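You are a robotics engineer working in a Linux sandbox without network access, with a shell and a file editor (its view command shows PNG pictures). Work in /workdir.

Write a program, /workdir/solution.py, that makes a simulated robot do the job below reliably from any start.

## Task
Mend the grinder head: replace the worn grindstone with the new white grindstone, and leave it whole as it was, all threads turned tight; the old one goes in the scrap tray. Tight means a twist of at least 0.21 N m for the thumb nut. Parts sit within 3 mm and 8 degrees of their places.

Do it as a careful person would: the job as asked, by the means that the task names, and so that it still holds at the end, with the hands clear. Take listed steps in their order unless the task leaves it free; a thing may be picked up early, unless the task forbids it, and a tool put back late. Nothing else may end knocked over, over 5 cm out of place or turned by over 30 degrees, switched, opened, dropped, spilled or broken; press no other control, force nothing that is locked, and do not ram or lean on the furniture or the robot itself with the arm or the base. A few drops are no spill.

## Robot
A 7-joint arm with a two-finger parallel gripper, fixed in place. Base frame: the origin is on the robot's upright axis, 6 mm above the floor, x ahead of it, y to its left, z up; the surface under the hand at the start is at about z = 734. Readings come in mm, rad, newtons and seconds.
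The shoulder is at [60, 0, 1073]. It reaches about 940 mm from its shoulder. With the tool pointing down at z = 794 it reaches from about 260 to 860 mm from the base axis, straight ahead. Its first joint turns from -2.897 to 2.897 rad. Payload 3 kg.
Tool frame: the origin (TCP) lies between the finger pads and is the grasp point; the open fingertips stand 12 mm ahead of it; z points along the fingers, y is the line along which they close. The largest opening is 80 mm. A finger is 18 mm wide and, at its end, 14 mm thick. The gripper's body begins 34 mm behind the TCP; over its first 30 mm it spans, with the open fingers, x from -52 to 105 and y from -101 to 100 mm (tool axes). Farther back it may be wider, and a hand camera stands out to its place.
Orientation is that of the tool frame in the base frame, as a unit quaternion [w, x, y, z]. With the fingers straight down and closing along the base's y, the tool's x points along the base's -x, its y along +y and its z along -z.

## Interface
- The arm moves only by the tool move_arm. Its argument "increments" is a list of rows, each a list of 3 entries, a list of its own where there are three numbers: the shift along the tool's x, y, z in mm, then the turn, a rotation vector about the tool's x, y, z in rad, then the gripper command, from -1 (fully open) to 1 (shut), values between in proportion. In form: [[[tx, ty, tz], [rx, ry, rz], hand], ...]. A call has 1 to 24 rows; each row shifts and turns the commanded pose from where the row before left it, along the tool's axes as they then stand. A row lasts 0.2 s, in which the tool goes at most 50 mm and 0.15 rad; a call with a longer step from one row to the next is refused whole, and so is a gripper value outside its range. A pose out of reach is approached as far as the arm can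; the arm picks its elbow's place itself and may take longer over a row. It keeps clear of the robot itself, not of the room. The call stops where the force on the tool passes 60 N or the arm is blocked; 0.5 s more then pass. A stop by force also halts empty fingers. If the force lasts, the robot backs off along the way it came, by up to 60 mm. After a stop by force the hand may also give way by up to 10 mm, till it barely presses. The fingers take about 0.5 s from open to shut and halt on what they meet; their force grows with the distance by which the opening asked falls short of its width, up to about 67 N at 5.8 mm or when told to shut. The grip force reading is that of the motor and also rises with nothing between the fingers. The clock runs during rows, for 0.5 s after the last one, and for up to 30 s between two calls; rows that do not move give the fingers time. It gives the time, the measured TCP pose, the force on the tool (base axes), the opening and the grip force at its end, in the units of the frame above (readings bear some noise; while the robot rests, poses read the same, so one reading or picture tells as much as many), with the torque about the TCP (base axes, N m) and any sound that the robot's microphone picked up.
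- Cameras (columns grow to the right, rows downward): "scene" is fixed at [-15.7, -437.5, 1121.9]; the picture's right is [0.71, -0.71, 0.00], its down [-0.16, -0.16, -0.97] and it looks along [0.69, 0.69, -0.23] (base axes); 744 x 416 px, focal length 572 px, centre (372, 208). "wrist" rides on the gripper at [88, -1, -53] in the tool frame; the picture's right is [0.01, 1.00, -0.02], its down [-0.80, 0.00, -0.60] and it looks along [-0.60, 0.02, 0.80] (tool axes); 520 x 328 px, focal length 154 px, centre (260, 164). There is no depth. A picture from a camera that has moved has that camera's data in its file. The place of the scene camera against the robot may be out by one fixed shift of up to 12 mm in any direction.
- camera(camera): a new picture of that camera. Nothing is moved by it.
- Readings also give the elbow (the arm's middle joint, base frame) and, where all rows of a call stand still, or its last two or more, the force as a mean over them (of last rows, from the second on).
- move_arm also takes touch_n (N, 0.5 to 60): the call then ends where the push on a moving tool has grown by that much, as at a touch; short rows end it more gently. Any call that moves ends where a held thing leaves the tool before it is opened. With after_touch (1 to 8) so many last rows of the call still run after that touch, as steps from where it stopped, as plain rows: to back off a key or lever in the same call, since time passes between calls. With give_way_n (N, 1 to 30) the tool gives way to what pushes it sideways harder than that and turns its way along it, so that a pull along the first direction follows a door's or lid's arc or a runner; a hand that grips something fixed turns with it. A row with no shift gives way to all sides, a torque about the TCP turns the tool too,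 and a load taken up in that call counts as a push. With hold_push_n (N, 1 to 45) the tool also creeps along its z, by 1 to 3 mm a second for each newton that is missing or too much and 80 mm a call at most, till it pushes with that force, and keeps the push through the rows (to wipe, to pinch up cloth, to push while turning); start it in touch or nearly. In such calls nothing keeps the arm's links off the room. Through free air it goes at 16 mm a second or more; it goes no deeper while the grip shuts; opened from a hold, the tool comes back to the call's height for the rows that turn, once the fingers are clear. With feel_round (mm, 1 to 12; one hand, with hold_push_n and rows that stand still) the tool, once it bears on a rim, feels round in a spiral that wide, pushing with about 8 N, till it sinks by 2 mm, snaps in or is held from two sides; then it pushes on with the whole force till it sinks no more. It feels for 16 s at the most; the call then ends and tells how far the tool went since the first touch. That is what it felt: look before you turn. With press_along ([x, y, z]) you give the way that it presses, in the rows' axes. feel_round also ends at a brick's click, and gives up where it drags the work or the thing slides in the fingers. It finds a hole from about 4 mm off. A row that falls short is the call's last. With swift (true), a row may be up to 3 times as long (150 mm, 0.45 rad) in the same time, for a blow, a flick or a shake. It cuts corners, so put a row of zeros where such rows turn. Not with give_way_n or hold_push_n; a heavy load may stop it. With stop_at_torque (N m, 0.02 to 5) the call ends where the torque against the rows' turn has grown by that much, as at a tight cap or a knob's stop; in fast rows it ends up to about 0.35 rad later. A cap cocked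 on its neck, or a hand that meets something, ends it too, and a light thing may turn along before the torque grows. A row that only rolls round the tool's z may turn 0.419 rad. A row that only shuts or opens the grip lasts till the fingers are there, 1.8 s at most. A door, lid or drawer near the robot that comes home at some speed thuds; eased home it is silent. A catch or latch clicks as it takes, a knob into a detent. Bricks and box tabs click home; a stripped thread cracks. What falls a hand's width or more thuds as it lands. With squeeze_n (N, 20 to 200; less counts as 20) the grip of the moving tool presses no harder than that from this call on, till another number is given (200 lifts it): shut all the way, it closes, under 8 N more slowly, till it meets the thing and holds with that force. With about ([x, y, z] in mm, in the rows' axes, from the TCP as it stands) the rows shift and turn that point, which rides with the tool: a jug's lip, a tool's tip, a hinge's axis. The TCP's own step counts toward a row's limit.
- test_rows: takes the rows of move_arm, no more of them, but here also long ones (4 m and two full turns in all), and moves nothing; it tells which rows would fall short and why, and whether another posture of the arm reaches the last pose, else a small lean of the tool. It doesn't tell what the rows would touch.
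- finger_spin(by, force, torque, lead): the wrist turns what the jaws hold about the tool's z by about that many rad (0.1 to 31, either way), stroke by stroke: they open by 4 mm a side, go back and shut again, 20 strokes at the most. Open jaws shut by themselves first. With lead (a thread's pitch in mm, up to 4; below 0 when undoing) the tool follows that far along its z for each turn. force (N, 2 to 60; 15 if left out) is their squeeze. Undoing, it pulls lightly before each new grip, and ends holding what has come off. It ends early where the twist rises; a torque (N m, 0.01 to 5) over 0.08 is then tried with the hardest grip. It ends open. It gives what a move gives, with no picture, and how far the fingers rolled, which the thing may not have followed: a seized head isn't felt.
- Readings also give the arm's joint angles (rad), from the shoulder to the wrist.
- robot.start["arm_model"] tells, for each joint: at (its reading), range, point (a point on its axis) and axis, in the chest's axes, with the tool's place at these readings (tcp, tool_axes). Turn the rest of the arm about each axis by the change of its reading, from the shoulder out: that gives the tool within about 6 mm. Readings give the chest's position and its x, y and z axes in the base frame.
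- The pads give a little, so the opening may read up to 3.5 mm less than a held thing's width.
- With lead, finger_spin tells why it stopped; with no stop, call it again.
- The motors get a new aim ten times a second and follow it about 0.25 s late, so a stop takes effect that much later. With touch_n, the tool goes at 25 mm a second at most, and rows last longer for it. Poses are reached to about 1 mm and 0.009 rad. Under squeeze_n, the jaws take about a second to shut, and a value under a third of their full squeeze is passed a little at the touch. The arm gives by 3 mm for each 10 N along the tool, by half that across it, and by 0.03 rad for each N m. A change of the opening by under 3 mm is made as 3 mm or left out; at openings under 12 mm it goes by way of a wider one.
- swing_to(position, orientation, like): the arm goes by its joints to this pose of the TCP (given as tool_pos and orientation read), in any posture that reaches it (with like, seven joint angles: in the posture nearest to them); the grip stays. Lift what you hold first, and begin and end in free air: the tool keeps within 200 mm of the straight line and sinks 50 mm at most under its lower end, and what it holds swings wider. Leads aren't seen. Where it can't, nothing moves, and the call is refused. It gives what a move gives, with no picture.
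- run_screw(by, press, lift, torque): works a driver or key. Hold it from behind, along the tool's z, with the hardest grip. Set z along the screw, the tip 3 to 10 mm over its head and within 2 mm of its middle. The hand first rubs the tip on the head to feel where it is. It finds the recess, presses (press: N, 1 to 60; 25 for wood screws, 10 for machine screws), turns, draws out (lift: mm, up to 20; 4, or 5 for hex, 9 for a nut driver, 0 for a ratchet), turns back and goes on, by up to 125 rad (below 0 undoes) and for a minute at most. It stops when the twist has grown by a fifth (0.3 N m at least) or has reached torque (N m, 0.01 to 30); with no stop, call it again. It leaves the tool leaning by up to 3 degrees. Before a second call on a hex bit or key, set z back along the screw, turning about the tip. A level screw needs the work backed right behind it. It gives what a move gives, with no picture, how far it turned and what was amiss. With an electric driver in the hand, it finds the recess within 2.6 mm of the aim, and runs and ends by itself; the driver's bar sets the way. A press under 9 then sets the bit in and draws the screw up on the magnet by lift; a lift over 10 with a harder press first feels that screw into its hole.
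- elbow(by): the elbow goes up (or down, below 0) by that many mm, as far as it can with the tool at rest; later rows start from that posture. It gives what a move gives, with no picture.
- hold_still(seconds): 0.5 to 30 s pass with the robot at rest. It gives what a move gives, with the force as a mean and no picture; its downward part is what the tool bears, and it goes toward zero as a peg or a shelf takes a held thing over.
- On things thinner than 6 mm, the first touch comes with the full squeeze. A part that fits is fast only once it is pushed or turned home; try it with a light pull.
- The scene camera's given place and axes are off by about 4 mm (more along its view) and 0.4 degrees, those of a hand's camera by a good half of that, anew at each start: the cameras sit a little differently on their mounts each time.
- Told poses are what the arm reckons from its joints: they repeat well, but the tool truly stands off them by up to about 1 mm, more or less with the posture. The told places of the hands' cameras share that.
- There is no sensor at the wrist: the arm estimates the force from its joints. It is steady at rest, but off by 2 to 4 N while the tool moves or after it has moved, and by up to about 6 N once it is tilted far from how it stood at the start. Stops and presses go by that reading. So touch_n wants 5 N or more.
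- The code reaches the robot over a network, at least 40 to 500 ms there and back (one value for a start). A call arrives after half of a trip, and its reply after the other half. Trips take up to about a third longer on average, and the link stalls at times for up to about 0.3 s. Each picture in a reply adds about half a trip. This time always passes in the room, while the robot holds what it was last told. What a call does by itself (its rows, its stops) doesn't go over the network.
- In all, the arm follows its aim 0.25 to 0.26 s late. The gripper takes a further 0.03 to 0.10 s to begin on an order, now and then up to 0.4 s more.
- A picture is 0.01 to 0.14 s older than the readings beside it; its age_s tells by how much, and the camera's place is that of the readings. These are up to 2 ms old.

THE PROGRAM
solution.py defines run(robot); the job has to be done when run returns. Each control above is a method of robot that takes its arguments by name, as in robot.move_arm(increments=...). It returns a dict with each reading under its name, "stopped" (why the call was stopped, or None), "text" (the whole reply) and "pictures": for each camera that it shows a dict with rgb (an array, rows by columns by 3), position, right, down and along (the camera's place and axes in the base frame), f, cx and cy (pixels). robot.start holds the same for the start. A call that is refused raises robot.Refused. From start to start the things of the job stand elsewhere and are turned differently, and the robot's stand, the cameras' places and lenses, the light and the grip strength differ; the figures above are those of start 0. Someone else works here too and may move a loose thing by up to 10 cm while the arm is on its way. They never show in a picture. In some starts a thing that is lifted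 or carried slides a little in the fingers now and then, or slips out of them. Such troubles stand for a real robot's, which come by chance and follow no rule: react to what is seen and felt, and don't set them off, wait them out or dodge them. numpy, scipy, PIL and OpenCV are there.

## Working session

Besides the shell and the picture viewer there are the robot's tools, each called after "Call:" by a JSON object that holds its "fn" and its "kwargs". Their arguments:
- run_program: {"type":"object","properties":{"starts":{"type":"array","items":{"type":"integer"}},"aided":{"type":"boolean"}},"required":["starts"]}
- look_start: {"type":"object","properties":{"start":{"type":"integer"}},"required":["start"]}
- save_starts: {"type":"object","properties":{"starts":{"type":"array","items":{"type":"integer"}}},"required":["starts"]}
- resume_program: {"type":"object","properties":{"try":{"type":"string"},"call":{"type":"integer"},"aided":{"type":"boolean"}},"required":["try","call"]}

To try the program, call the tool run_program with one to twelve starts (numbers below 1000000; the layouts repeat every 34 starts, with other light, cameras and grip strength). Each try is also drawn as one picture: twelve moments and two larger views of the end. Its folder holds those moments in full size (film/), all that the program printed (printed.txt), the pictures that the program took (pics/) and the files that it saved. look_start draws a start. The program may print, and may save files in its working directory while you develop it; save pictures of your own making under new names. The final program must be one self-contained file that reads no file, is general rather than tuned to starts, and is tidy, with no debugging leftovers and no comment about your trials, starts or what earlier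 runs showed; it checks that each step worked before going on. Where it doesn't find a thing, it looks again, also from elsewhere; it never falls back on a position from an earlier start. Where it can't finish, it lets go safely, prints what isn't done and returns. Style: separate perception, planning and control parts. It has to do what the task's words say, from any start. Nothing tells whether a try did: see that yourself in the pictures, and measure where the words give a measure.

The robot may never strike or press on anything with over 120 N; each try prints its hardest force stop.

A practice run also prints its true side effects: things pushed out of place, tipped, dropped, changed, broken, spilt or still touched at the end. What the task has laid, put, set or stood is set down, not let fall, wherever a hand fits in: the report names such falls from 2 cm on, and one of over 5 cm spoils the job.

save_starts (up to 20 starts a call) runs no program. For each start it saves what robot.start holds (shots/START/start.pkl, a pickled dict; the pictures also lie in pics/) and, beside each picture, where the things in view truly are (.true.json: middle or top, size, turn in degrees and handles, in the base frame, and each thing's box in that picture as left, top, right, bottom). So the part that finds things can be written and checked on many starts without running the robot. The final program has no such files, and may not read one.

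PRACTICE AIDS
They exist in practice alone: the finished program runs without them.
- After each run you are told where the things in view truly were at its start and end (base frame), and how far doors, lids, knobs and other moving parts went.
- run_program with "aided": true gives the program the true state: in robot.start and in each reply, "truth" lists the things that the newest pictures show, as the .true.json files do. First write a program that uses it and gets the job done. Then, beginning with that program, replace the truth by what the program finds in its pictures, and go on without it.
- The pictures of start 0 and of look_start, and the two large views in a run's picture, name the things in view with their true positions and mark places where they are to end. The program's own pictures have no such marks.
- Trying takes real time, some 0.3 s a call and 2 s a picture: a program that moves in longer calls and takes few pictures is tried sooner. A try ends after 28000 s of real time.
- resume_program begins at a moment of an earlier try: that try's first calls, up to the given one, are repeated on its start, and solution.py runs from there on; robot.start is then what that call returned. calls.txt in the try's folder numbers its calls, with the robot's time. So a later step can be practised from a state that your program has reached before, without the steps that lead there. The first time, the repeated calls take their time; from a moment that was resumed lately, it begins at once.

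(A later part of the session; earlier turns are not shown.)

```bash
cd /workdir && grep -B6 -A22 "SETBACK" runs/030_start72/log.txt | grep -v "picture\|examine n"| cut -c1-210; echo; tail -6 runs/030_start75/log.txt | cut -c1-260; grep "EXAMINE\|RIGHTING" runs/030_start75/log.txt; echo; grep -E "EXAMINE|RIGHTING|SETBACK|tip_up n|carry.*left" runs/030_start79/log.txt | cut -c1-170 | head -48
```

```text
  #221 t477.1 is_threaded n1 p[403.4, 573.7, 845.6] y-14.8 l0 F[-3.5, -0.2, 3.9] Mz0.07 g28.7/49.5 
  #222 t481.7 regrip n12 p[403.6, 574.0, 844.2] y165.8 l0 F[2.4, 0.5, 1.3] Mz-0.03 g29.8/49.8 
  #223 t484.1 screw_on n8 p[402.5, 574.0, 843.6] y-14.7 l0 F[-3.6, 0.0, 0.8] Mz0.02 g29.8/49.9 
  #224 t488.0 regrip n12 p[403.5, 573.8, 843.6] y165.6 l0 F[-0.4, 0.1, 1.7] Mz0.0 g29.8/50.1 
  #225 t490.4 screw_on n8 p[402.4, 574.1, 842.8] y-14.6 l0 F[-2.4, -1.4, 1.0] Mz0.05 g29.8/49.8 
  #226 t492.4 regrip n12 p[403.1, 573.5, 843.3] y28.6 l0 F[-0.8, -1.2, 1.9] Mz-0.26 g35.7/0.1 stopped in row 6: the force on the tool passed its limit at 60 N (the readings are from after the stop); the command
!! SETBACK regrip(left thumb nut) the left thumb nut is not between the jaws
== free_hand(left thumb nut) call 226
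  #227 t493.6 free_hand n22 p[402.9, 573.9, 843.3] y28.5 l0 F[-0.8, -2.3, 1.4] Mz-0.23 g29.8/50.3 stopped in row 3: the force on the tool changed by as much as was asked; the commanded pose now lies on the row'
== back_off() call 227
  #228 t494.8 back_off n1 p[401.2, 575.1, 844.1] y28.4 l0 F[-2.7, 1.7, 2.1] Mz-0.31 g44.4/0.0 
  #229 t496.1 back_off n3 p[403.6, 573.0, 878.3] y28.5 l0 F[-0.9, -1.1, 1.5] Mz-0.01 g44.7/0.1 
  #230 t497.1 back_off n1 p[402.9, 573.0, 911.6] y28.5 l0 F[0.1, 1.5, 0.4] Mz-0.12 g44.7/0.0 
== stand_up(left thumb nut) call 230
== track_down(left thumb nut) call 230
  #231 t499.6 track_down n7 p[347.4, 371.5, 1058.6] y52.5 l1 F[0.7, -0.3, 0.5] Mz-0.02 g79.7/0.1 
   EXAMINE left thumb nut | 39 42 | 456.7 527.9 822.9 | q 0.67 [403.6 573.7 840.3] 1 true [] cpu 10
== fasten(left thumb nut) call 240
== unscrew(left thumb nut) call 240
  #241 t530.4 reach_round n24 p[408.9, 555.1, 911.7] y41.1 l0 F[1.5, 0.9, 0.3] Mz0.02 g35.5/0.1 

   LETGO right thumb nut [387.24 513.1  823.7 ] yaw -70.9 tilt 0.3 vs seat [-0.45  0.59 -0.11] over table 88.8
  #317 t784.5 let_go n1 p[387.0, 513.3, 840.3] y131.3 l0 F[-0.6, 1.5, -2.7] Mz0.01 g36.5/0.1 
  #318 t785.8 let_go n2 p[387.2, 513.4, 869.4] y131.3 l0 F[-1.1, 1.3, -2.5] Mz-0.15 g36.5/0.1 
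The grinder head is mended.
  #319 t788.9  n10 p[285.1, 456.9, 1034.9] y64.2 l0 F[-0.4, 1.6, -1.4] Mz0.13 g36.5/0.1 
  #320 picture v052 []
   EXAMINE auger | 14 17 | 124.8 587.2 734.9 | q 0.08 [136.  553.  751.9] 98 true [] cpu 13
   EXAMINE auger | 19 22 | 134.2 537.5 734.9 | q 0.51 [136.9 532.1 753.6] 0 true [] cpu 13

  #144 t312.3 carry n9 p[456.2, 584.9, 903.3] y15.5 l0 F[1.4, -1.2, -0.2] Mz-0.03 g0.0/32.0 stopped in row 6: the held thing left the tool; the commanded pose is now the 
!! SETBACK carry(worn grindstone) the arm was stopped on its way
   EXAMINE worn grindstone | 16 19 | 432.8 457.1 744.8 | q 0.71 [431.9 408.5 758.5] 179 true [] cpu 14
   RIGHTING worn grindstone lean 1 x.z -0.0 y.z 0.02 width 71 landing 179 room 3.0 cpu 14
  #160 t365.0 tip_up n24 p[408.6, 395.0, 921.0] y49.2 l1 F[1.1, -3.2, 0.3] Mz-0.04 g80.0/0.3 
  #161 t366.5 tip_up n5 p[408.1, 391.1, 807.6] y33.6 l1 F[1.7, -2.4, 0.7] Mz0.07 g80.0/0.2 
  #162 t369.3 tip_up n11 p[408.3, 391.6, 768.5] y33.6 l1 F[0.9, -2.0, -0.2] Mz0.04 g80.0/0.0 
  #163 t370.9 tip_up n2 p[408.0, 391.6, 767.5] y33.6 l1 F[1.0, -2.3, -0.6] Mz0.02 g0.0/31.6 
   EXAMINE worn grindstone | 20 23 | 431.9 408.5 744.8 | q 0.69 [455.2 422.  758.7] 179 true [] cpu 14
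   RIGHTING worn grindstone lean 3 x.z -0.06 y.z 0.0 width 71 landing 179 room 4.8 cpu 14
  #177 t420.9 tip_up n24 p[427.8, 402.6, 923.2] y49.8 l3 F[2.1, -1.7, 0.5] Mz-0.08 g80.0/0.0 
  #178 t422.4 tip_up n5 p[428.4, 404.0, 808.6] y34.4 l3 F[2.1, -3.0, -0.8] Mz0.0 g80.0/0.0 
  #179 t425.2 tip_up n11 p[431.0, 405.0, 767.9] y34.4 l3 F[0.9, -2.4, 1.3] Mz0.09 g80.0/0.1 
  #180 t427.1 tip_up n2 p[430.7, 404.9, 767.9] y34.4 l3 F[1.8, -3.5, 0.0] Mz0.11 g0.0/28.8 
   EXAMINE worn grindstone | 25 28 | 472.8 427.1 744.8 | q 0.69 [471.6 433.6 758.9] 179 true [] cpu 13
   RIGHTING worn grindstone lean 7 x.z -0.13 y.z 0.01 width 71 landing 179 room 4.3 cpu 13
  #196 t477.9 tip_up n24 p[452.8, 403.4, 926.2] y56.1 l7 F[1.0, -3.1, -0.1] Mz-0.08 g80.0/0.0 
  #197 t479.1 tip_up n3 p[452.9, 403.6, 807.7] y56.2 l7 F[2.3, -1.1, 0.2] Mz0.06 g80.0/0.0 
  #198 t481.9 tip_up n11 p[454.8, 408.7, 768.9] y56.3 l8 F[0.3, -3.1, 1.4] Mz0.08 g80.0/0.0 
  #199 t483.6 tip_up n2 p[452.6, 404.2, 766.6] y56.2 l7 F[-6.7, -14.4, 0.8] Mz0.12 g0.0/31.3 
   EXAMINE worn grindstone | 30 33 | 482.8 437.1 744.8 | q 0.71 [478.5 446.1 759.7] 176 true [] cpu 12
   RIGHTING worn grindstone lean 22 x.z 0.37 y.z 0.07 width 71 landing 176 room 2.7 cpu 12
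  #215 t531.6 tip_up n11 p[436.0, 428.5, 805.3] y-153.2 l22 F[0.9, -2.8, -0.8] Mz0.18 g80.0/0.1 
  #216 t534.4 tip_up n11 p[450.9, 432.2, 767.1] y-153.1 l22 F[2.1, -3.6, -1.0] Mz0.22 g80.0/0.0 
  #217 t535.7 tip_up n2 p[449.4, 430.2, 766.1] y-153.5 l22 F[-2.5, -9.0, -0.7] Mz0.02 g65.1/39.2 
  #218 t537.3 tip_up n24 p[438.1, 417.5, 765.9] y-153.6 l22 F[2.2, -2.7, -0.7] Mz0.16 g0.0/29.7 stopped in row 3: the held thing left the tool; the commanded pose is now 
!! SETBACK tip_up(worn grindstone) the arm was stopped on its way
   EXAMINE worn grindstone | 35 38 | 487.8 432.1 744.8 | q 0.71 [484.  442.3 759.4] 176 true [] cpu 12
   RIGHTING worn grindstone lean 19 x.z 0.33 y.z 0.04 width 71 landing 176 room 2.0 cpu 12
  #236 t590.2 tip_up n10 p[441.3, 421.7, 803.7] y-152.2 l19 F[1.4, -3.5, -0.6] Mz0.09 g80.0/0.1 
  #237 t592.8 tip_up n10 p[453.5, 426.3, 766.0] y-152.2 l19 F[1.3, -2.5, -2.2] Mz0.09 g80.0/0.1 
  #238 t594.5 tip_up n2 p[452.6, 425.6, 766.6] y-152.5 l19 F[-1.5, -4.8, 0.9] Mz0.14 g0.0/31.7 
   EXAMINE worn grindstone | 40 43 | 507.8 457.1 744.8 | q 0.67 [513.7 412.2 758.7] 179 true [] cpu 11
   RIGHTING worn grindstone lean 53 x.z 0.8 y.z -0.0 width 71 landing 62 room 0.5 cpu 12
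  #254 t645.8 tip_up n24 p[532.4, 403.8, 965.4] y79.5 l28 F[1.4, -1.0, -1.0] Mz0.03 g80.0/0.1 
  #255 t650.9 tip_up n22 p[565.4, 370.3, 790.9] y-38.9 l53 F[1.8, -3.7, 1.2] Mz-0.12 g80.0/0.0 
  #256 t653.7 tip_up n11 p[540.7, 389.8, 767.8] y-38.9 l53 F[1.7, -4.0, 1.9] Mz-0.08 g80.0/0.1 
  #257 t655.2 tip_up n2 p[540.2, 389.9, 767.1] y-39.1 l53 F[-0.5, -4.1, 0.8] Mz-0.32 g0.0/31.7 
   EXAMINE worn grindstone | 45 48 | 487.8 432.1 744.8 | q 0.69 [482.7 439.9 758.7] 179 true [] cpu 13
   RIGHTING worn grindstone lean 4 x.z -0.06 y.z 0.01 width 71 landing 179 room 3.5 cpu 14
  #273 t709.3 tip_up n23 p[477.4, 399.1, 807.8] y81.0 l3 F[2.1, -2.7, -1.6] Mz0.06 g80.0/0.0 
  #274 t712.0 tip_up n11 p[476.8, 401.5, 768.4] y80.5 l3 F[1.1, -1.9, 0.4] Mz-0.03 g80.0/0.0 
  #275 t713.9 tip_up n2 p[473.0, 395.0, 767.4] y80.7 l3 F[-0.4, -6.3, -2.0] Mz-0.08 g0.0/31.9 stopped in row 2: the force on the tool passed its limit at 60 N (the readin
   EXAMINE worn grindstone | 50 53 | 482.8 432.1 744.8 | q 0.71 [479.3 443.7 758.8] 179 true [] cpu 12
   RIGHTING worn grindstone lean 15 x.z 0.26 y.z 0.0 width 71 landing 179 room 3.3 cpu 13
  #291 t760.5 tip_up n8 p[443.3, 417.9, 806.4] y-144.5 l15 F[1.4, -2.8, -1.0] Mz0.14 g80.0/0.1 
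  #292 t763.1 tip_up n10 p[451.7, 423.4, 768.4] y-144.5 l15 F[1.9, -3.8, -1.1] Mz0.07 g80.0/0.0 
  #293 t764.8 tip_up n2 p[441.9, 416.4, 765.0] y-144.8 l14 F[-27.0, -27.1, -2.5] Mz-0.08 g0.0/31.4 
```

View /workdir/runs/030_start79/film.png

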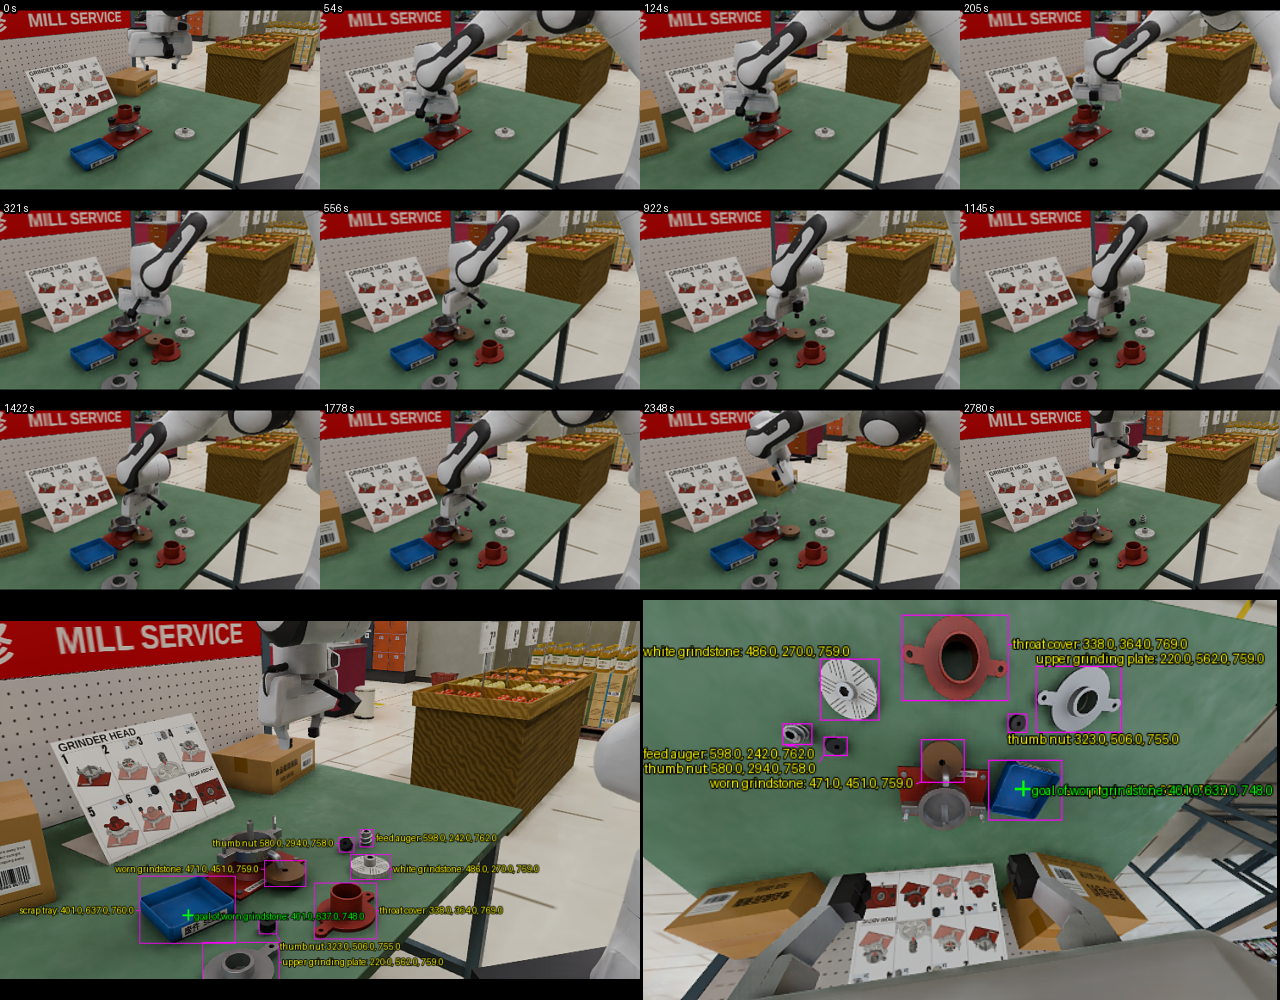

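View /workdir/runs/030_start75/film.png

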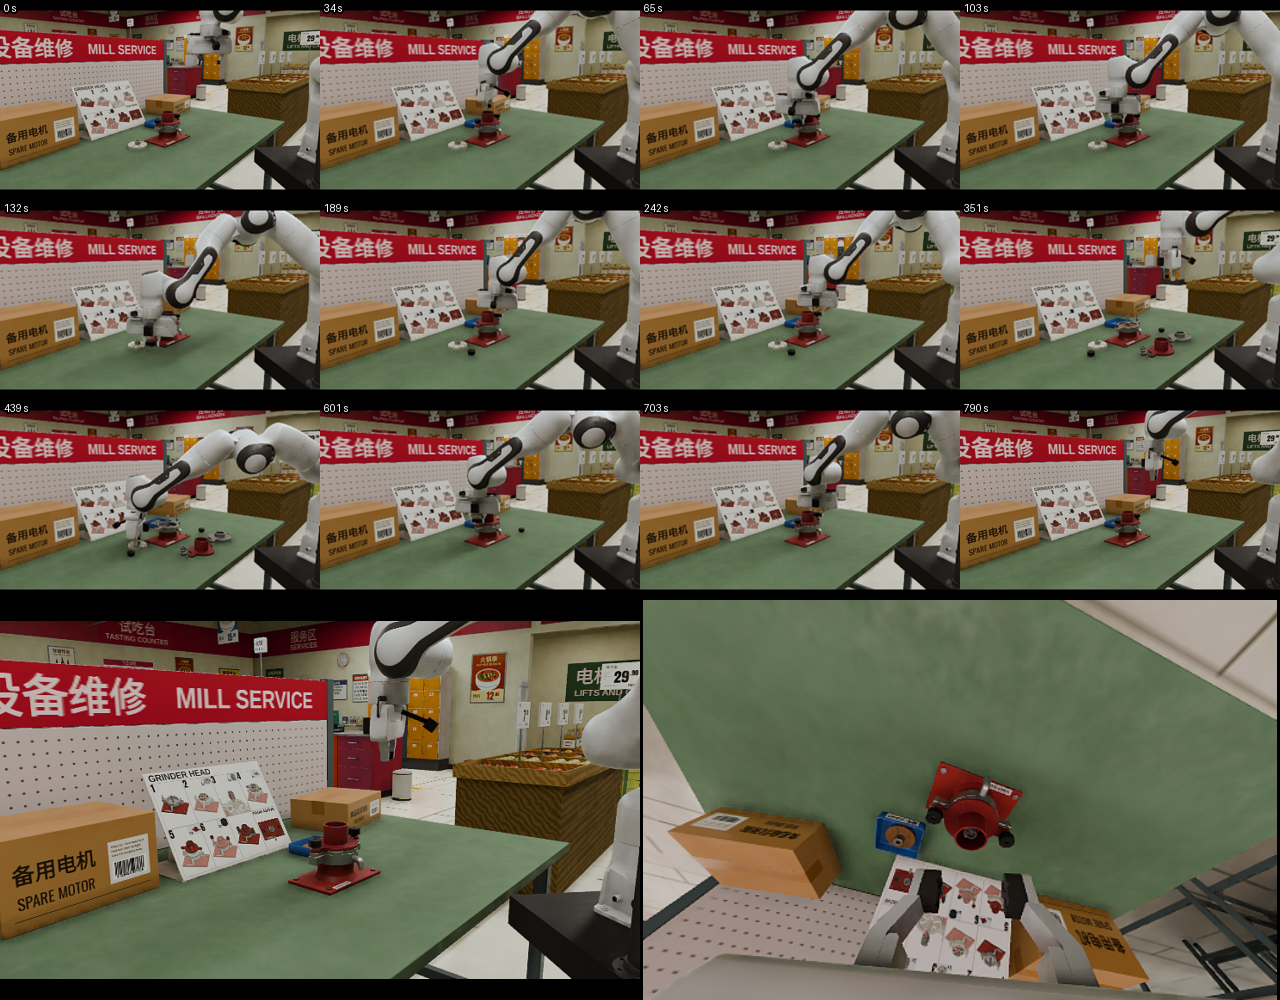

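```bash
cd /workdir && wc -l src/*.py && cat src/b_parts.py
```

```text
  240 src/a_geometry.py
  188 src/b_parts.py
  431 src/c_view.py
  470 src/d_plan.py
  157 src/e_control.py
  593 src/f_job.py
 2079 total
# ======================================================================================
# The grinder's parts, at scale 1, with x along the line through the two studs
# ======================================================================================

STUD_OFFSET = 70.85
STUD_TOP = 100.6
SHAFT_TOP = 114.0
FLANGE_RADIUS = 51.6
EAR_RADIUS = 11.2
EAR_NECK = 10.2
TRAY_FLOOR = 4.0


def red(rgb):
    return np.clip(((rgb[..., 0] - rgb[..., 1:].max(-1)) / (rgb.sum(-1) + 30) - 0.17) / 0.1, 0, 1)


def greenness(rgb):
    return np.log((rgb[..., 1] + 6) / (rgb[..., 0] + 6))


def blue(rgb):
    return np.clip(((rgb[..., 2] - rgb[..., 0]) / (rgb.sum(-1) + 30) - 0.08) / 0.08, 0, 1)


def brass(rgb):
    return np.clip(((rgb[..., :2].min(-1) - rgb[..., 2]) / (rgb.sum(-1) + 30) - 0.1) / 0.1, 0, 1)


def bright(rgb):
    return np.log(rgb.min(-1) + 10)


def dark(rgb):
    return -np.log(rgb.max(-1) + 10)


@dataclass(frozen=True)
class Patch:
    """A level ring on a thing that has more of some tint than a wider circle round it."""
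    tint: object
    inner: float
    outer: float
    around: float
    z: float


@dataclass(frozen=True, eq=False)
class Handle:
    """Where a part that has fallen over can be gripped; the jaws close along the y of a pose."""
    poses: list
    width: float
    hinges: bool = False         # the part swivels easily in such a grip


@dataclass(frozen=True, eq=False)
class Kind:
    shape: Shape                 # what shows of it when it stands upright
    radius: float
    height: float
    symmetry: int = 1            # in so many ways round it looks and fits the same
    patch: Patch = None
    seat: float = 0.0            # height of its foot over the table when it is mounted
    entry: float = 0.0           # height of the shaft or studs that it slides over
    width: float = 0.0           # where it is gripped
    grip: tuple = (0.0, 0.0)     # TCP over its foot: a height that scales, and a fixed offset
    fallen: Shape = None         # what shows of it when it may lie in any way
    handles: tuple = ()
    reversible: bool = False     # it is the same from either end


def flange_outline(z):
    """The edge of the round flange with two pierced ears that the cover and the plate share."""
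    shape = Shape()
    a, b = np.arcsin(EAR_NECK / FLANGE_RADIUS), np.arcsin(EAR_NECK / EAR_RADIUS)
    for side in (-1, 1):
        x = side * STUD_OFFSET
        shape.arc(FLANGE_RADIUS, z, middle=side * np.pi / 2, span=np.pi - 2 * a)
        shape.arc(EAR_RADIUS, z, x, middle=np.pi * (side < 0), span=2 * np.pi - 2 * b)
        shape.arc(3.8, z, x)
        for y in (-EAR_NECK, EAR_NECK):
            shape.line((side * FLANGE_RADIUS * np.cos(a), y, z),
                       (x - side * EAR_RADIUS * np.cos(b), y, z))
    return shape


def flange_shape(top):
    shape = flange_outline(top).solid(FLANGE_RADIUS, top - 7, top)
    for side in (-1, 1):
        shape.solid(EAR_RADIUS, top - 7, top, side * STUD_OFFSET)
        shape.solid(EAR_NECK, top - 7, top, side * 56)
    return shape


def cover_shape():
    shape = flange_shape(7.3).arc(28.2, 49.7).arc(24.7, 49.7)
    return shape.flanks(28.2, 7.3, 49.7).solid(28.2, 7.3, 49.7)


def plate_shape():
    return flange_shape(12.7).arc(24.3, 30).arc(17.6, 30).solid(24.3, 12.7, 30).solid(40, 0, 5.7)


def auger_core():
    shape = Shape().polygon(6, 6.7, 34.6, np.pi / 2, 1)
    return shape.arc(9.8, 34.6).arc(9.8, 0).solid(9.8, 0, 34.6)


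def nut_shape():
    shape = Shape().polygon(8, 14.5, 21.2, 0).polygon(8, 14.5, 7, 0).arc(3.3, 21.2)
    return shape.solid(13.8, 7, 21.2).solid(8.2, 0, 7)


def stone_shape(furrows=()):
    shape = Shape().arc(40.5, 11.3).arc(11.9, 28.8).polygon(6, 6.6, 28.8, np.pi / 2)
    for turn in spun(pose((0, 0, 11.3)), 6):
        for y, start, end in furrows:
            for bank in (y - 0.8, y + 0.8):
                shape.line(*transform(turn, [(start, bank, 0), (end, bank, 0)]), spacing=5)
    return shape.solid(40.5, 0, 11.3).solid(11.9, 11.3, 28.8)


def body_shape():
    """What stays bolted to the table: foot plate, bowl, spout, lugs, studs and shaft."""
    shape = Shape()
    corners = [(95.3 * x, 61.3 * y, 6.7) for x, y in ((1, 1), (-1, 1), (-1, -1), (1, -1))]
    for k in range(4):
        shape.line(corners[k - 1], corners[k])
    shape.solid(40, 0, 44).solid(FLANGE_RADIUS, 44, 70.7).solid(6, 70.7, SHAFT_TOP)
    shape.solid(9, 28, 66, y=-80).solid(9, 48, 66, y=-62)
    for side in (-1, 1):
        shape.solid(14, 56, 70.7, side * 72).solid(12, 56, 70.7, side * 56)
        shape.solid(3.7, 70.7, STUD_TOP, side * STUD_OFFSET)
    return shape


def ears(z):
    return Handle([pose((side * STUD_OFFSET, 0, z)) for side in (-1, 1)], 2 * EAR_RADIUS, True)


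def chords(offset):
    """Across the rim of a stone, so far off its middle that the jaws get round it."""
    return Handle([turn @ pose((offset, 0, 5.6)) for turn in spun(np.eye(4), 12)], 70, True)


def ends(height):
    return Handle([pose(height / 2 * UP, (np.pi / 2, 0, 0))], height)


COVER = Kind(
    cover_shape(), radius=82, height=49.7, symmetry=2, patch=Patch(red, 30, 46, 90, 7.3),
    seat=78.4, entry=SHAFT_TOP + 3, width=56.3, grip=(49.7, -14),
    fallen=cover_shape().include(flange_outline(0)).arc(24.7, 0), handles=(ears(3.7),))
PLATE = Kind(
    plate_shape(), radius=82, height=30, symmetry=2, patch=Patch(dark, 0, 14, 21, 30),
    seat=65.7, entry=SHAFT_TOP + 3, width=47.6, grip=(12.7, 14),
    fallen=plate_shape().include(flange_outline(5.7)).arc(40, 0).arc(17.6, 0),
    handles=(ears(9.2),))
AUGER = Kind(
    auger_core().solid(13.5, 4, 30.6), radius=14, height=34.6, symmetry=6,
    patch=Patch(dark, 0, 4.5, 8.7, 34.6),
    seat=82.3, entry=SHAFT_TOP, width=28.3, grip=(34.6, -9),
    fallen=auger_core().polygon(6, 6.7, 0, np.pi / 2, 1).helix(12.3, 3, 31.6, 2.5, 1.5),
    handles=(ends(34.6),), reversible=True)
WHITE_STONE = Kind(
    stone_shape([(0, 14, 38.6), (5.8, 15.7, 38.2), (11.6, 19, 36.5), (17.4, 22.7, 33.9)]),
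    radius=40.5, height=28.8, symmetry=6, patch=Patch(bright, 20, 36, 56, 11.3),
    seat=53.7, entry=SHAFT_TOP, width=24.1, grip=(60.3, -32),
    fallen=stone_shape().arc(40.5, 0).polygon(6, 6.6, 0, np.pi / 2, 1),
    handles=(chords(30), chords(34), chords(38)))
DISTANT_STONE = replace(WHITE_STONE, shape=stone_shape())
WORN_STONE = replace(DISTANT_STONE, patch=Patch(dark, 0, 4.5, 9.3, 28.8))
NUT = Kind(
    nut_shape(), radius=15, height=21.2, symmetry=8, patch=Patch(dark, 0, 12, 32, 14),
    seat=85.7, entry=STUD_TOP, width=28.8, grip=(21.2, -6),
    fallen=nut_shape().arc(8.2, 0).arc(3.3, 0).flanks(8.2, 0, 7).flanks(14, 7, 21.2),
    handles=(ends(21.2),))
TRAY = Kind(
    Shape().polygon(4, 90, 30, np.pi / 4).polygon(4, 86, 1, np.pi / 4),
    radius=92, height=32, symmetry=4, patch=Patch(blue, 20, 52, 105, 18))

BODY = body_shape()
HEAD = Kind(
    body_shape().include(COVER.shape, z=COVER.seat)
    .solid(15, 86, 110, STUD_OFFSET).solid(15, 86, 110, -STUD_OFFSET),
    radius=100, height=COVER.seat + COVER.height)
```

```bash
cd /workdir && cat src/d_plan.py
```

```text
# ======================================================================================
# Planning
# ======================================================================================

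MOST_LEAN = 0.58                 # of a hand that takes a stone out of the head


@dataclass(eq=False)
class Thing:
    name: str
    kind: Kind
    scale: float
    place: np.ndarray            # where it was last seen or left
    seat: np.ndarray = None      # where it belongs on the head
    mounted: bool = False
    held: np.ndarray = None      # its pose in the tool frame while it is gripped
    looks: np.ndarray = None     # the same, as the wrist camera alone made it out

    @property
    def spot(self):
        return self.place[:3, 3]

    @property
    def radius(self):
        return self.kind.radius * self.scale

    @property
    def height(self):
        return self.kind.height * self.scale

    @property
    def width(self):
        return self.kind.width * self.scale

    @property
    def small(self):
        return self.radius < 20

    @property
    def level(self):
        return tilt_of(self.place) < 3 / self.radius

    @property
    def carried(self):
        return self.held is not None and not self.mounted

    @property
    def hull(self):
        return self.kind.shape.hull * self.scale

    @property
    def open_gap(self):
        beside_throat = self.kind is NUT and self.mounted
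        return min(FULL_GAP, self.width + (6.5 if beside_throat else 16))

    @property
    def handles(self):
        usual = pose(self.grip_point(np.eye(4)) / self.scale)
        return (Handle(spun(usual, 36)[:18], self.kind.width), *self.kind.handles)

    def middle(self, place):
        return transform(place, self.height / 2 * UP)

    def lowest(self, place):
        points = transform(place, self.hull)
        return points[points[:, 2].argmin()]

    def grip_point(self, place, lean=0.0):
        height, offset = self.kind.grip
        return transform(place, (height * self.scale + offset + 4 * abs(lean)) * UP)

    def turned_like(self, place, yaw):
        """Of the poses that look the same as place, the one whose heading is nearest to yaw."""
        turn = yaw - yaw_of(place)
        return place @ upright((0, 0, 0), turn - wrap(turn, 2 * np.pi / self.kind.symmetry))

    def settle_on_seat(self):
        """Counts the part as mounted if it was seen on its seat, or a nut on its stud."""
        rise = self.spot[2] - self.seat[2, 3]
        self.mounted = (self.level and apart(self.spot, self.seat[:3, 3]) < 3
                        and rise < (12 if self.kind is NUT else 3))
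        if self.mounted:
            self.place = shifted(self.seat, rise * UP * (self.kind is NUT))
        return self.mounted

    def either_end_up(self, place):
        flipped = place @ pose(self.height * UP, (np.pi, 0, 0))
        return sorted([place, flipped], key=tilt_of) if self.kind.reversible else [place]


class Bench:
    """What is known of the table and of the things on it."""

    def __init__(self, head, overview):
        self.head, self.z = head, head.spot[2]
        self.square_yaw = yaw_of(head.place) + np.pi / 2      # the jaws close along the studs' line
        self.table = TableMap(overview, head.spot - 100 * heading(self.square_yaw))
        self.nuts = [self._part("left thumb nut", NUT, -STUD_OFFSET),
                     self._part("right thumb nut", NUT, STUD_OFFSET)]
        self.stack = [self._part("cover", COVER), self._part("upper plate", PLATE),
                      self._part("auger", AUGER)]
        self.worn = self._part("worn grindstone", WORN_STONE)
        self.white = replace(self._part("white grindstone", WHITE_STONE), mounted=False)
        self.tray = Thing("scrap tray", TRAY, 1.0, head.place)
        self.things = [*self.nuts, *self.stack, self.worn, self.white, self.tray]

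    def _part(self, name, kind, x=0.0):
        seat = self.head.place @ pose(np.array([x, 0, kind.seat]) * self.head.scale)
        return Thing(name, kind, self.head.scale, seat, seat, mounted=True)

    def align_with_studs(self):
        """Puts the seats on the shaft midway between the studs, and in line with them."""
        left, right = (nut.seat[:3, 3] for nut in self.nuts)
        yaw = np.arctan2(right[1] - left[1], right[0] - left[0])
        for part in (*self.stack, self.worn, self.white):
            part.seat = upright(at_height((left + right) / 2, part.seat[2, 3]), yaw)
            if part.mounted:
                part.place = part.seat

    def ahead(self, points):
        """How far points lie in front of the head."""
        return -transform(inverse(self.head.place), points)[..., 1]

    def loose(self, but):
        return [thing for thing in self.things if thing is not but and not thing.mounted]

    def shapes(self, but):
        """Shape, pose and scale of the head's body and of all things but one."""
        others = [(one.kind.shape, one.place, one.scale) for one in self.things if one is not but]
        return [(BODY, self.head.place, self.head.scale), *others]

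    def pillars(self, but):
        """The room that is taken, with whatever stands behind the head counted as tall."""
        cells = self.table.cells[::6, ::6]
        behind = cells[(self.table.room[::6, ::6] <= 0) & (abs(self.ahead(cells) + 230) < 60)]
        return np.vstack([pillars_of(*one) for one in self.shapes(but)]
                         + [(x, y, 15, z, z + 200) for x, y, z in behind])

    def has_room(self, part, place):
        """Whether a part could lie so without being sunk into the table or a loose thing."""
        core = transform(place, part.kind.fallen.core * part.scale)
        others = np.vstack([pillars_of(thing.kind.shape, thing.place, thing.scale)
                            for thing in self.loose(part)])
        return core[:, 2].min() > self.z - 2 and clearance(core, others) > -2.5

    def deck(self, part):
        """The middle of the head's top as it is while a part is off."""
        return at_height(self.head.spot, (self.stack[1] if part.kind is AUGER else part).seat[2, 3])

    def stands(self, part):
        return part.level and abs(part.spot[2] - self.z) < 3

    def in_tray(self, part):
        x, y, _ = transform(inverse(self.tray.place), part.middle(part.place))
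        return max(abs(x), abs(y)) < 30 and part.lowest(part.place)[2] < self.z + 8


class Reach:
    """What the arm can get to, from its link lengths and the range of its wrist."""

    def __init__(self, start):
        model = start["arm_model"]
        shoulder, elbow, wrist = (np.array(model["point"][k]) for k in (0, 3, 4))
        self.shoulder = start["chest position"] + shoulder @ np.array(start["chest axes"])
        self.upper_arm, self.forearm = np.linalg.norm([elbow - shoulder, wrist - elbow], axis=1)
        self.length = self.upper_arm + self.forearm
        hand, axis = model["tcp"] - wrist, np.array(model["axis"][6])
        self.hand_length, self.hand_offset = abs(hand @ axis), np.linalg.norm(np.cross(hand, axis))
        self.mid_roll = -np.mean(model["range"][6])

    def bearing(self, point):
        return float(np.arctan2(point[1] - self.shoulder[1], point[0] - self.shoulder[0]))

    def unwound_yaw(self, tool):
        """The hand's heading, counted so that the last joint stays within its range."""
        middle = self.bearing(tool[:3, 3]) + self.mid_roll
        return middle + wrap(yaw_of(tool) - middle)

    def allows(self, tool):
        axis = tool[:3, 2]
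        way = tool[:3, 3] - self.hand_length * axis - self.shoulder
        side = np.cross(way, axis)
        across = np.copysign(np.linalg.norm(side), side @ np.cross(UP, way)) - self.hand_offset
        span = np.hypot(way @ axis, across)
        cosine = (self.forearm ** 2 + span ** 2 - self.upper_arm ** 2) / (2 * self.forearm * span)
        bend = np.arctan2(across, way @ axis) - np.arccos(np.clip(cosine, -1, 1))
        roll = wrap(yaw_of(tool) - self.bearing(tool[:3, 3]) - self.mid_roll)
        return span < self.length - 10 and bend > -0.24 and abs(roll) < 2.5

    def drawn_in(self, tool):
        """The pose moved towards the shoulder as far as it takes to reach it."""
        inward = -heading(self.bearing(tool[:3, 3]))
        poses = (shifted(tool, by * inward) for by in range(0, 300, 5))
        return next((candidate for candidate in poses if self.allows(candidate)), tool)


def pillars_of(shape, place, scale):
    """The room that an upright thing takes, as rows of x, y, radius, bottom and top."""
    edges = [(x, y, 2.0, z - 7, z) for x, y, z in shape.points[::4]]
    walls = [(x, y, 3.5, 0, z) for x, y, z in shape.points[::2]]
    rows = np.array(shape.solids + edges if shape.solids else walls) * scale
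    feet = transform(place, rows[:, :3] * (1, 1, 0))
    return np.column_stack([feet[:, :2], rows[:, 2], rows[:, 3:] + feet[:, 2:]])


def clearances(points, pillars):
    """For each point, the distance to the nearest pillar."""
    beside = cdist(points[:, :2], pillars[:, :2]) - pillars[:, 2]
    z = points[:, 2:]
    return np.max([beside, z - pillars[:, 4], pillars[:, 3] - z], axis=0).min(1)


def clearance(points, pillars):
    return clearances(points, pillars).min()


def body_points():
    """Points on the gripper's body, its camera and the wrist, in the tool frame."""
    profile = np.array([(-52, -120), (-52, -46), (-25, -34), (30, -34), (100, -54), (112, -80)])
    side = np.vstack([np.linspace(a, b, 7) for a, b in zip(profile, profile[1:])])
    return np.vstack([[(x, y, z) for x, z in side for y in np.linspace(-101, 101, 17)]]
                     + [circle(70, -z, 24) for z in range(120, 281, 20)])


BODY_POINTS = body_points()


def hand_points(tool, gap):
    profile = [(0, FINGERTIP), (7, FINGERTIP), (14, FINGERTIP), (0, 4), (0, -4), (16, -5),
               (0, -12), (25, -20)]
    fingers = [(x, side * (gap / 2 + y), z)
               for x in (-9, 0, 9) for side in (-1, 1) for y, z in profile]
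    return transform(tool, np.vstack([BODY_POINTS, fingers]))


def hand_bottom(tool, gap):
    return hand_points(tool, gap)[:, 2].min()


def lean_of(tool):
    return np.pi - tilt_of(tool)


def best_hand_pose(candidates, part, bench, reach, spot, yaw):
    """A pose in reach and clear of other things, if possible upright, over spot, heading at yaw."""
    pillars = bench.pillars(part)

    def merit(tool):
        return (min(clearance(hand_points(tool, part.open_gap), pillars), 14) - 15 * lean_of(tool)
                - 0.15 * apart(tool[:3, 3], spot) - 2 * abs(wrap(yaw_of(tool) - yaw)))

    reachable = list(filter(reach.allows, candidates))
    if not reachable:
        raise Setback("a place is out of the arm's reach")
    return max(reachable, key=merit)


def plan_grip(part, bench, reach, yaw, leans=(0, 0.2, 0.35)):
    """The hand's pose for gripping a part that stands on the table."""
    candidates = [hand_pose(part.grip_point(part.place, lean), yaw + turn, lean)
                  for turn in np.radians(np.arange(-180, 180, 15)) for lean in leans]
    return best_hand_pose(candidates, part, bench, reach, part.spot, yaw)


def plan_release(part, place, ways, bench, reach, yaw):
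    """Of so many ways round to bring a held part to a place, the one that suits the hand."""
    candidates = [turned @ inverse(part.held) for turned in spun(place, ways)]
    return best_hand_pose(candidates, part, bench, reach, place[:3, 3], yaw) @ part.held


def plan_parking(part, bench, reach, elbowroom=0.0):
    """Bare table for a part: near the head, in easy reach, with room for the hand round it."""
    table = bench.table
    ahead, out = bench.ahead(table.cells), table.distance(reach.shoulder)
    fit = (table.distance(bench.head.spot) > 205 + elbowroom) & (ahead > 40 + 2 * elbowroom)
    fit &= (table.room > part.radius + 10) & (out > 330) & (out < reach.length - 3 * elbowroom)
    if not fit.any():
        raise Setback(f"there is no room for the {part.name}")
    spare = np.min([table.room] + [table.distance(other.spot) - other.radius
                                   for other in bench.loose(part)], axis=0)
    crowding = np.maximum(0, max(part.radius + 20, 60) + elbowroom - spare)
    cost = table.distance(part.seat[:3, 3]) - 0.2 * ahead + 8 * crowding
    return table.cells[fit][cost[fit].argmin()]


def scrapping_lean(stone, bench, reach):
    """How far the hand has to lean to get a stone into the tray with some reach to spare."""
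    yaw = reach.bearing(bench.tray.spot)
    beyond = pose(bench.tray.spot + 12 * heading(yaw) + TRAY_FLOOR * UP)
    candidates = [hand_pose(stone.grip_point(beyond, lean), yaw + turn, lean)
                  for turn in np.radians(np.arange(-90, 91, 15))
                  for lean in (0, 0.15, 0.25, 0.35, 0.45, 0.52)]
    if not any(map(reach.allows, candidates)):
        return MOST_LEAN
    return lean_of(best_hand_pose(candidates, stone, bench, reach, bench.tray.spot, yaw))


def plan_scrapping(stone, bench, reach):
    """The pose for a held stone on the tray's floor, as near its middle as the hand can get."""
    tray = bench.tray
    shifts = max(0.0, 55 * tray.scale - stone.radius - 3) * np.linspace(-1, 1, 5)
    candidates = [place @ inverse(stone.held) for x in shifts for y in shifts
                  for place in spun(tray.place @ pose((x, y, TRAY_FLOOR)), 36)]
    tool = best_hand_pose(candidates, stone, bench, reach, tray.spot, reach.bearing(tray.spot))
    return tool @ stone.held


def search_pattern(step, rings):
    """Level offsets from the middle outward."""
    return np.vstack([circle(ring * step, 0, max(1, 6 * ring)) for ring in range(rings + 1)])


def plan_close_look(part, spot, yaw, bench, reach):
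    """The lowest safe pose of the hand from which its camera sees all of a part near a spot."""
    tool = hand_pose(spot + max(0, 60 - part.radius) * heading(yaw), yaw)
    lowest = spot[2] + 2 * part.radius + 20 + 20 * (spot[2] > bench.z)
    pillars = bench.pillars(part)
    for z in np.arange(lowest, bench.z + 160, 10):
        tool = lifted_to(tool, z)
        if reach.allows(tool) and clearance(hand_points(tool, FULL_GAP), pillars) > 12:
            return tool
    return reach.drawn_in(lifted_to(tool, bench.z + 160))


def resting_spots(part, spot, bench):
    """The spots round one on the table or on the head on which a part may have come to rest."""
    step, on_head = search_step(part.kind), spot[2] > bench.z

    def layers(middle, radius, rises):
        return np.vstack([middle + level_grid(radius, step) + rise * UP for rise in rises])

    if not part.small:
        return layers(spot, 40, range(0, 40, 7)) if on_head else layers(spot, 55, (1, 6))
    pillars, raised = bench.pillars(part), layers(spot, 30, (9, 13))
    spots = np.vstack([layers(spot, 50 if on_head else 30, (1, 5)),
                       raised[clearances(raised, pillars) < 4]])
    spots = spots[clearances(spots + 14 * UP, pillars) > 7]
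    return np.vstack([spots, layers(part.seat[:3, 3], 3, range(0, 33, 3))]) if on_head else spots


@dataclass
class Regrip:
    """A grip of a fallen part, and how far it lets the part be tipped towards upright."""
    tool: np.ndarray
    held: np.ndarray
    width: float
    hinges: bool
    landing: np.ndarray          # the part's pose when it is put down again, at the origin

    @property
    def open_gap(self):
        return min(FULL_GAP, self.width + 14)


def least_tilt(part, held, gap, most_lean):
    """The most upright pose in which a hand that holds a part so can rest it on a table."""
    fingers = inverse(held)
    axis = np.cross(UP, fingers[:3, 2]) + 1e-9
    for tilt in np.arange(max(0, lean_of(fingers) - most_lean), lean_of(fingers) + 0.04, 0.04):
        place = rested(part.hull, pose(turn=tilt * axis / np.linalg.norm(axis)), 0)
        if hand_bottom(place @ fingers, gap) > -1:
            break
    return place


def poses_at(hold, gap, floor, most_lift):
    """Hand poses all round the y axis of a hold, raised a little where they'd meet the floor."""
    for swing in np.radians(np.arange(0, 360, 4)):
        for tool in spun(hold @ pose(turn=(0, swing, 0)), 2):
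            if lean_of(tool) < 1.05:
                lift = max(0, floor + 1.5 - hand_bottom(tool, gap))
                if lift < most_lift:
                    yield shifted(tool, lift * UP)


def regrips(part, floor):
    """All grips of a part as it lies that keep the hand off the floor."""
    levelled = part.place @ upright((0, 0, 0), np.arctan2(part.place[2, 1], part.place[2, 0]))
    for handle in part.handles:
        width, frame = handle.width * part.scale, part.place if handle.hinges else levelled
        for hold in handle.poses:
            hold = frame @ pose(hold[:3, 3] * part.scale, hold[:3, :3])
            for tool in poses_at(hold, width + 14, floor, 2 if handle.hinges else 11):
                for place in part.either_end_up(part.place):
                    yield Regrip(tool, inverse(tool) @ place, width, handle.hinges, place)


def plan_regrips(part, bench, reach):
    """Grips by which a fallen part can be taken up and set more upright, the best first."""
    others, itself = bench.pillars(part), np.array(part.kind.shape.solids) * part.scale
    rise = part.lowest(part.place)[2] - bench.z - 1
    floor = bench.z + (rise + 7 if part.small and rise > 40 else np.clip(rise, 0, 7))
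    ranking = []
    for grip in regrips(part, floor):
        points = hand_points(grip.tool, grip.open_gap)
        points = np.vstack([points, points - 30 * grip.tool[:3, 2]])
        room = clearance(transform(inverse(part.place), points), itself) + 1
        if room < 2 or not reach.allows(grip.tool):
            continue
        shut = hand_points(grip.tool, grip.width)[len(BODY_POINTS):]
        room = min(room, clearance(np.vstack([points, shut]), others))
        if room < -4:
            continue
        landing = least_tilt(part, grip.held, grip.open_gap, 1.15)
        if tilt_of(landing) < (max(0.3, tilt_of(grip.landing) - 0.9) if part.small else 1.35):
            grip.landing = landing
        skew = abs(grip.tool[2, 1]) * (15 if grip.hinges else 4)
        ranking.append((4 * min(room, 1) + min(room, 5) - 9 * tilt_of(grip.landing)
                        - lean_of(grip.tool) - skew, grip))
    return [grip for _, grip in sorted(ranking, key=lambda entry: -entry[0])]


def tipping_way(part, grip, landing, floor):
    """Hand poses that tip a held part, just over the table, from as it lay to its landing."""
    lying = grip.tool @ grip.held
    turn = landing[:3, :3] @ turn_onto(lying[2, :3], landing[2, :3])
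    way = []
    for share in np.linspace(1, 0, 6):
        place = turned_about(landing, part.middle(landing), share * turn)
        tool = rested(part.hull, place, floor + 12) @ inverse(grip.held)
        way.append(shifted(tool, max(0, floor + 12 - hand_bottom(tool, grip.width)) * UP))
    return way


def laid_flat(part, place, share=1.0):
    """A tilted part's pose after it has swung down, or part of the way, about its lowest point."""
    return turned_about(place, part.lowest(place), share * turn_onto(place[:3, 2], UP))


def laying_way(part, grip, landing, floor):
    """Hand poses that lay a part flat about the end on which it stands, swivelling in the jaws."""
    tool, way = landing @ inverse(grip.held), []
    for share in np.linspace(0, 1, 7)[1:] if grip.hinges else ():
        hand = turned_about(tool, tool[:3, 3], min(1, 1.3 * share) * turn_onto(tool[:3, 2], -UP))
        hand[:3, 3] = (laid_flat(part, landing, share) @ inverse(grip.held))[:3, 3]
        way.append(shifted(hand, max(0, floor + 2 - hand_bottom(hand, grip.width)) * UP))
    return way


def plan_tippings(part, grip, bench, reach):
    """Ways to tip a part over bare table and to lay it down, the best first."""
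    spot, pillars, ranking = plan_parking(part, bench, reach, 50), bench.pillars(part), []
    outward = heading(reach.bearing(spot))
    for turn in spun(pose(spot), 24):
        landing = rested(part.hull, turn @ pose(turn=grip.landing[:3, :3]), bench.z)
        tipping = tipping_way(part, grip, landing, bench.z)
        laying = laying_way(part, grip, landing, bench.z)
        if all(map(reach.allows, tipping + laying)):
            room = min(clearance(hand_points(tool, grip.open_gap), pillars)
                       for tool in tipping + laying)
            inward = max(-tool[:3, 2] @ outward for tool in tipping) + landing[:3, 2] @ outward
            swing = abs(reach.unwound_yaw(tipping[0]) - reach.unwound_yaw(grip.tool))
            ranking.append((min(room, 25) - 10 * inward - swing, tipping, laying))
    return [entry[1:] for entry in sorted(ranking, key=lambda entry: -entry[0])]


def way_out(part, bench):
    """The shortest level shift that brings a part out from under the head."""
    points = transform(part.place, part.hull)
    roofs = np.vstack([pillars_of(*one) for one in bench.shapes(part)])
    roofs = roofs[roofs[:, 3] > points[:, 2].min() + 15]
    outward = at_height(part.middle(part.place) - bench.head.spot, 0)
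    for by in range(0, 60, 4):
        shift = by * outward / (np.linalg.norm(outward) + 1e-9)
        beside = cdist((points + shift)[:, :2], roofs[:, :2]) - roofs[:, 2]
        if not np.any((beside < 2) & (points[:, 2:] < roofs[:, 3] + 2)):
            return shift
    return np.zeros(3)
```

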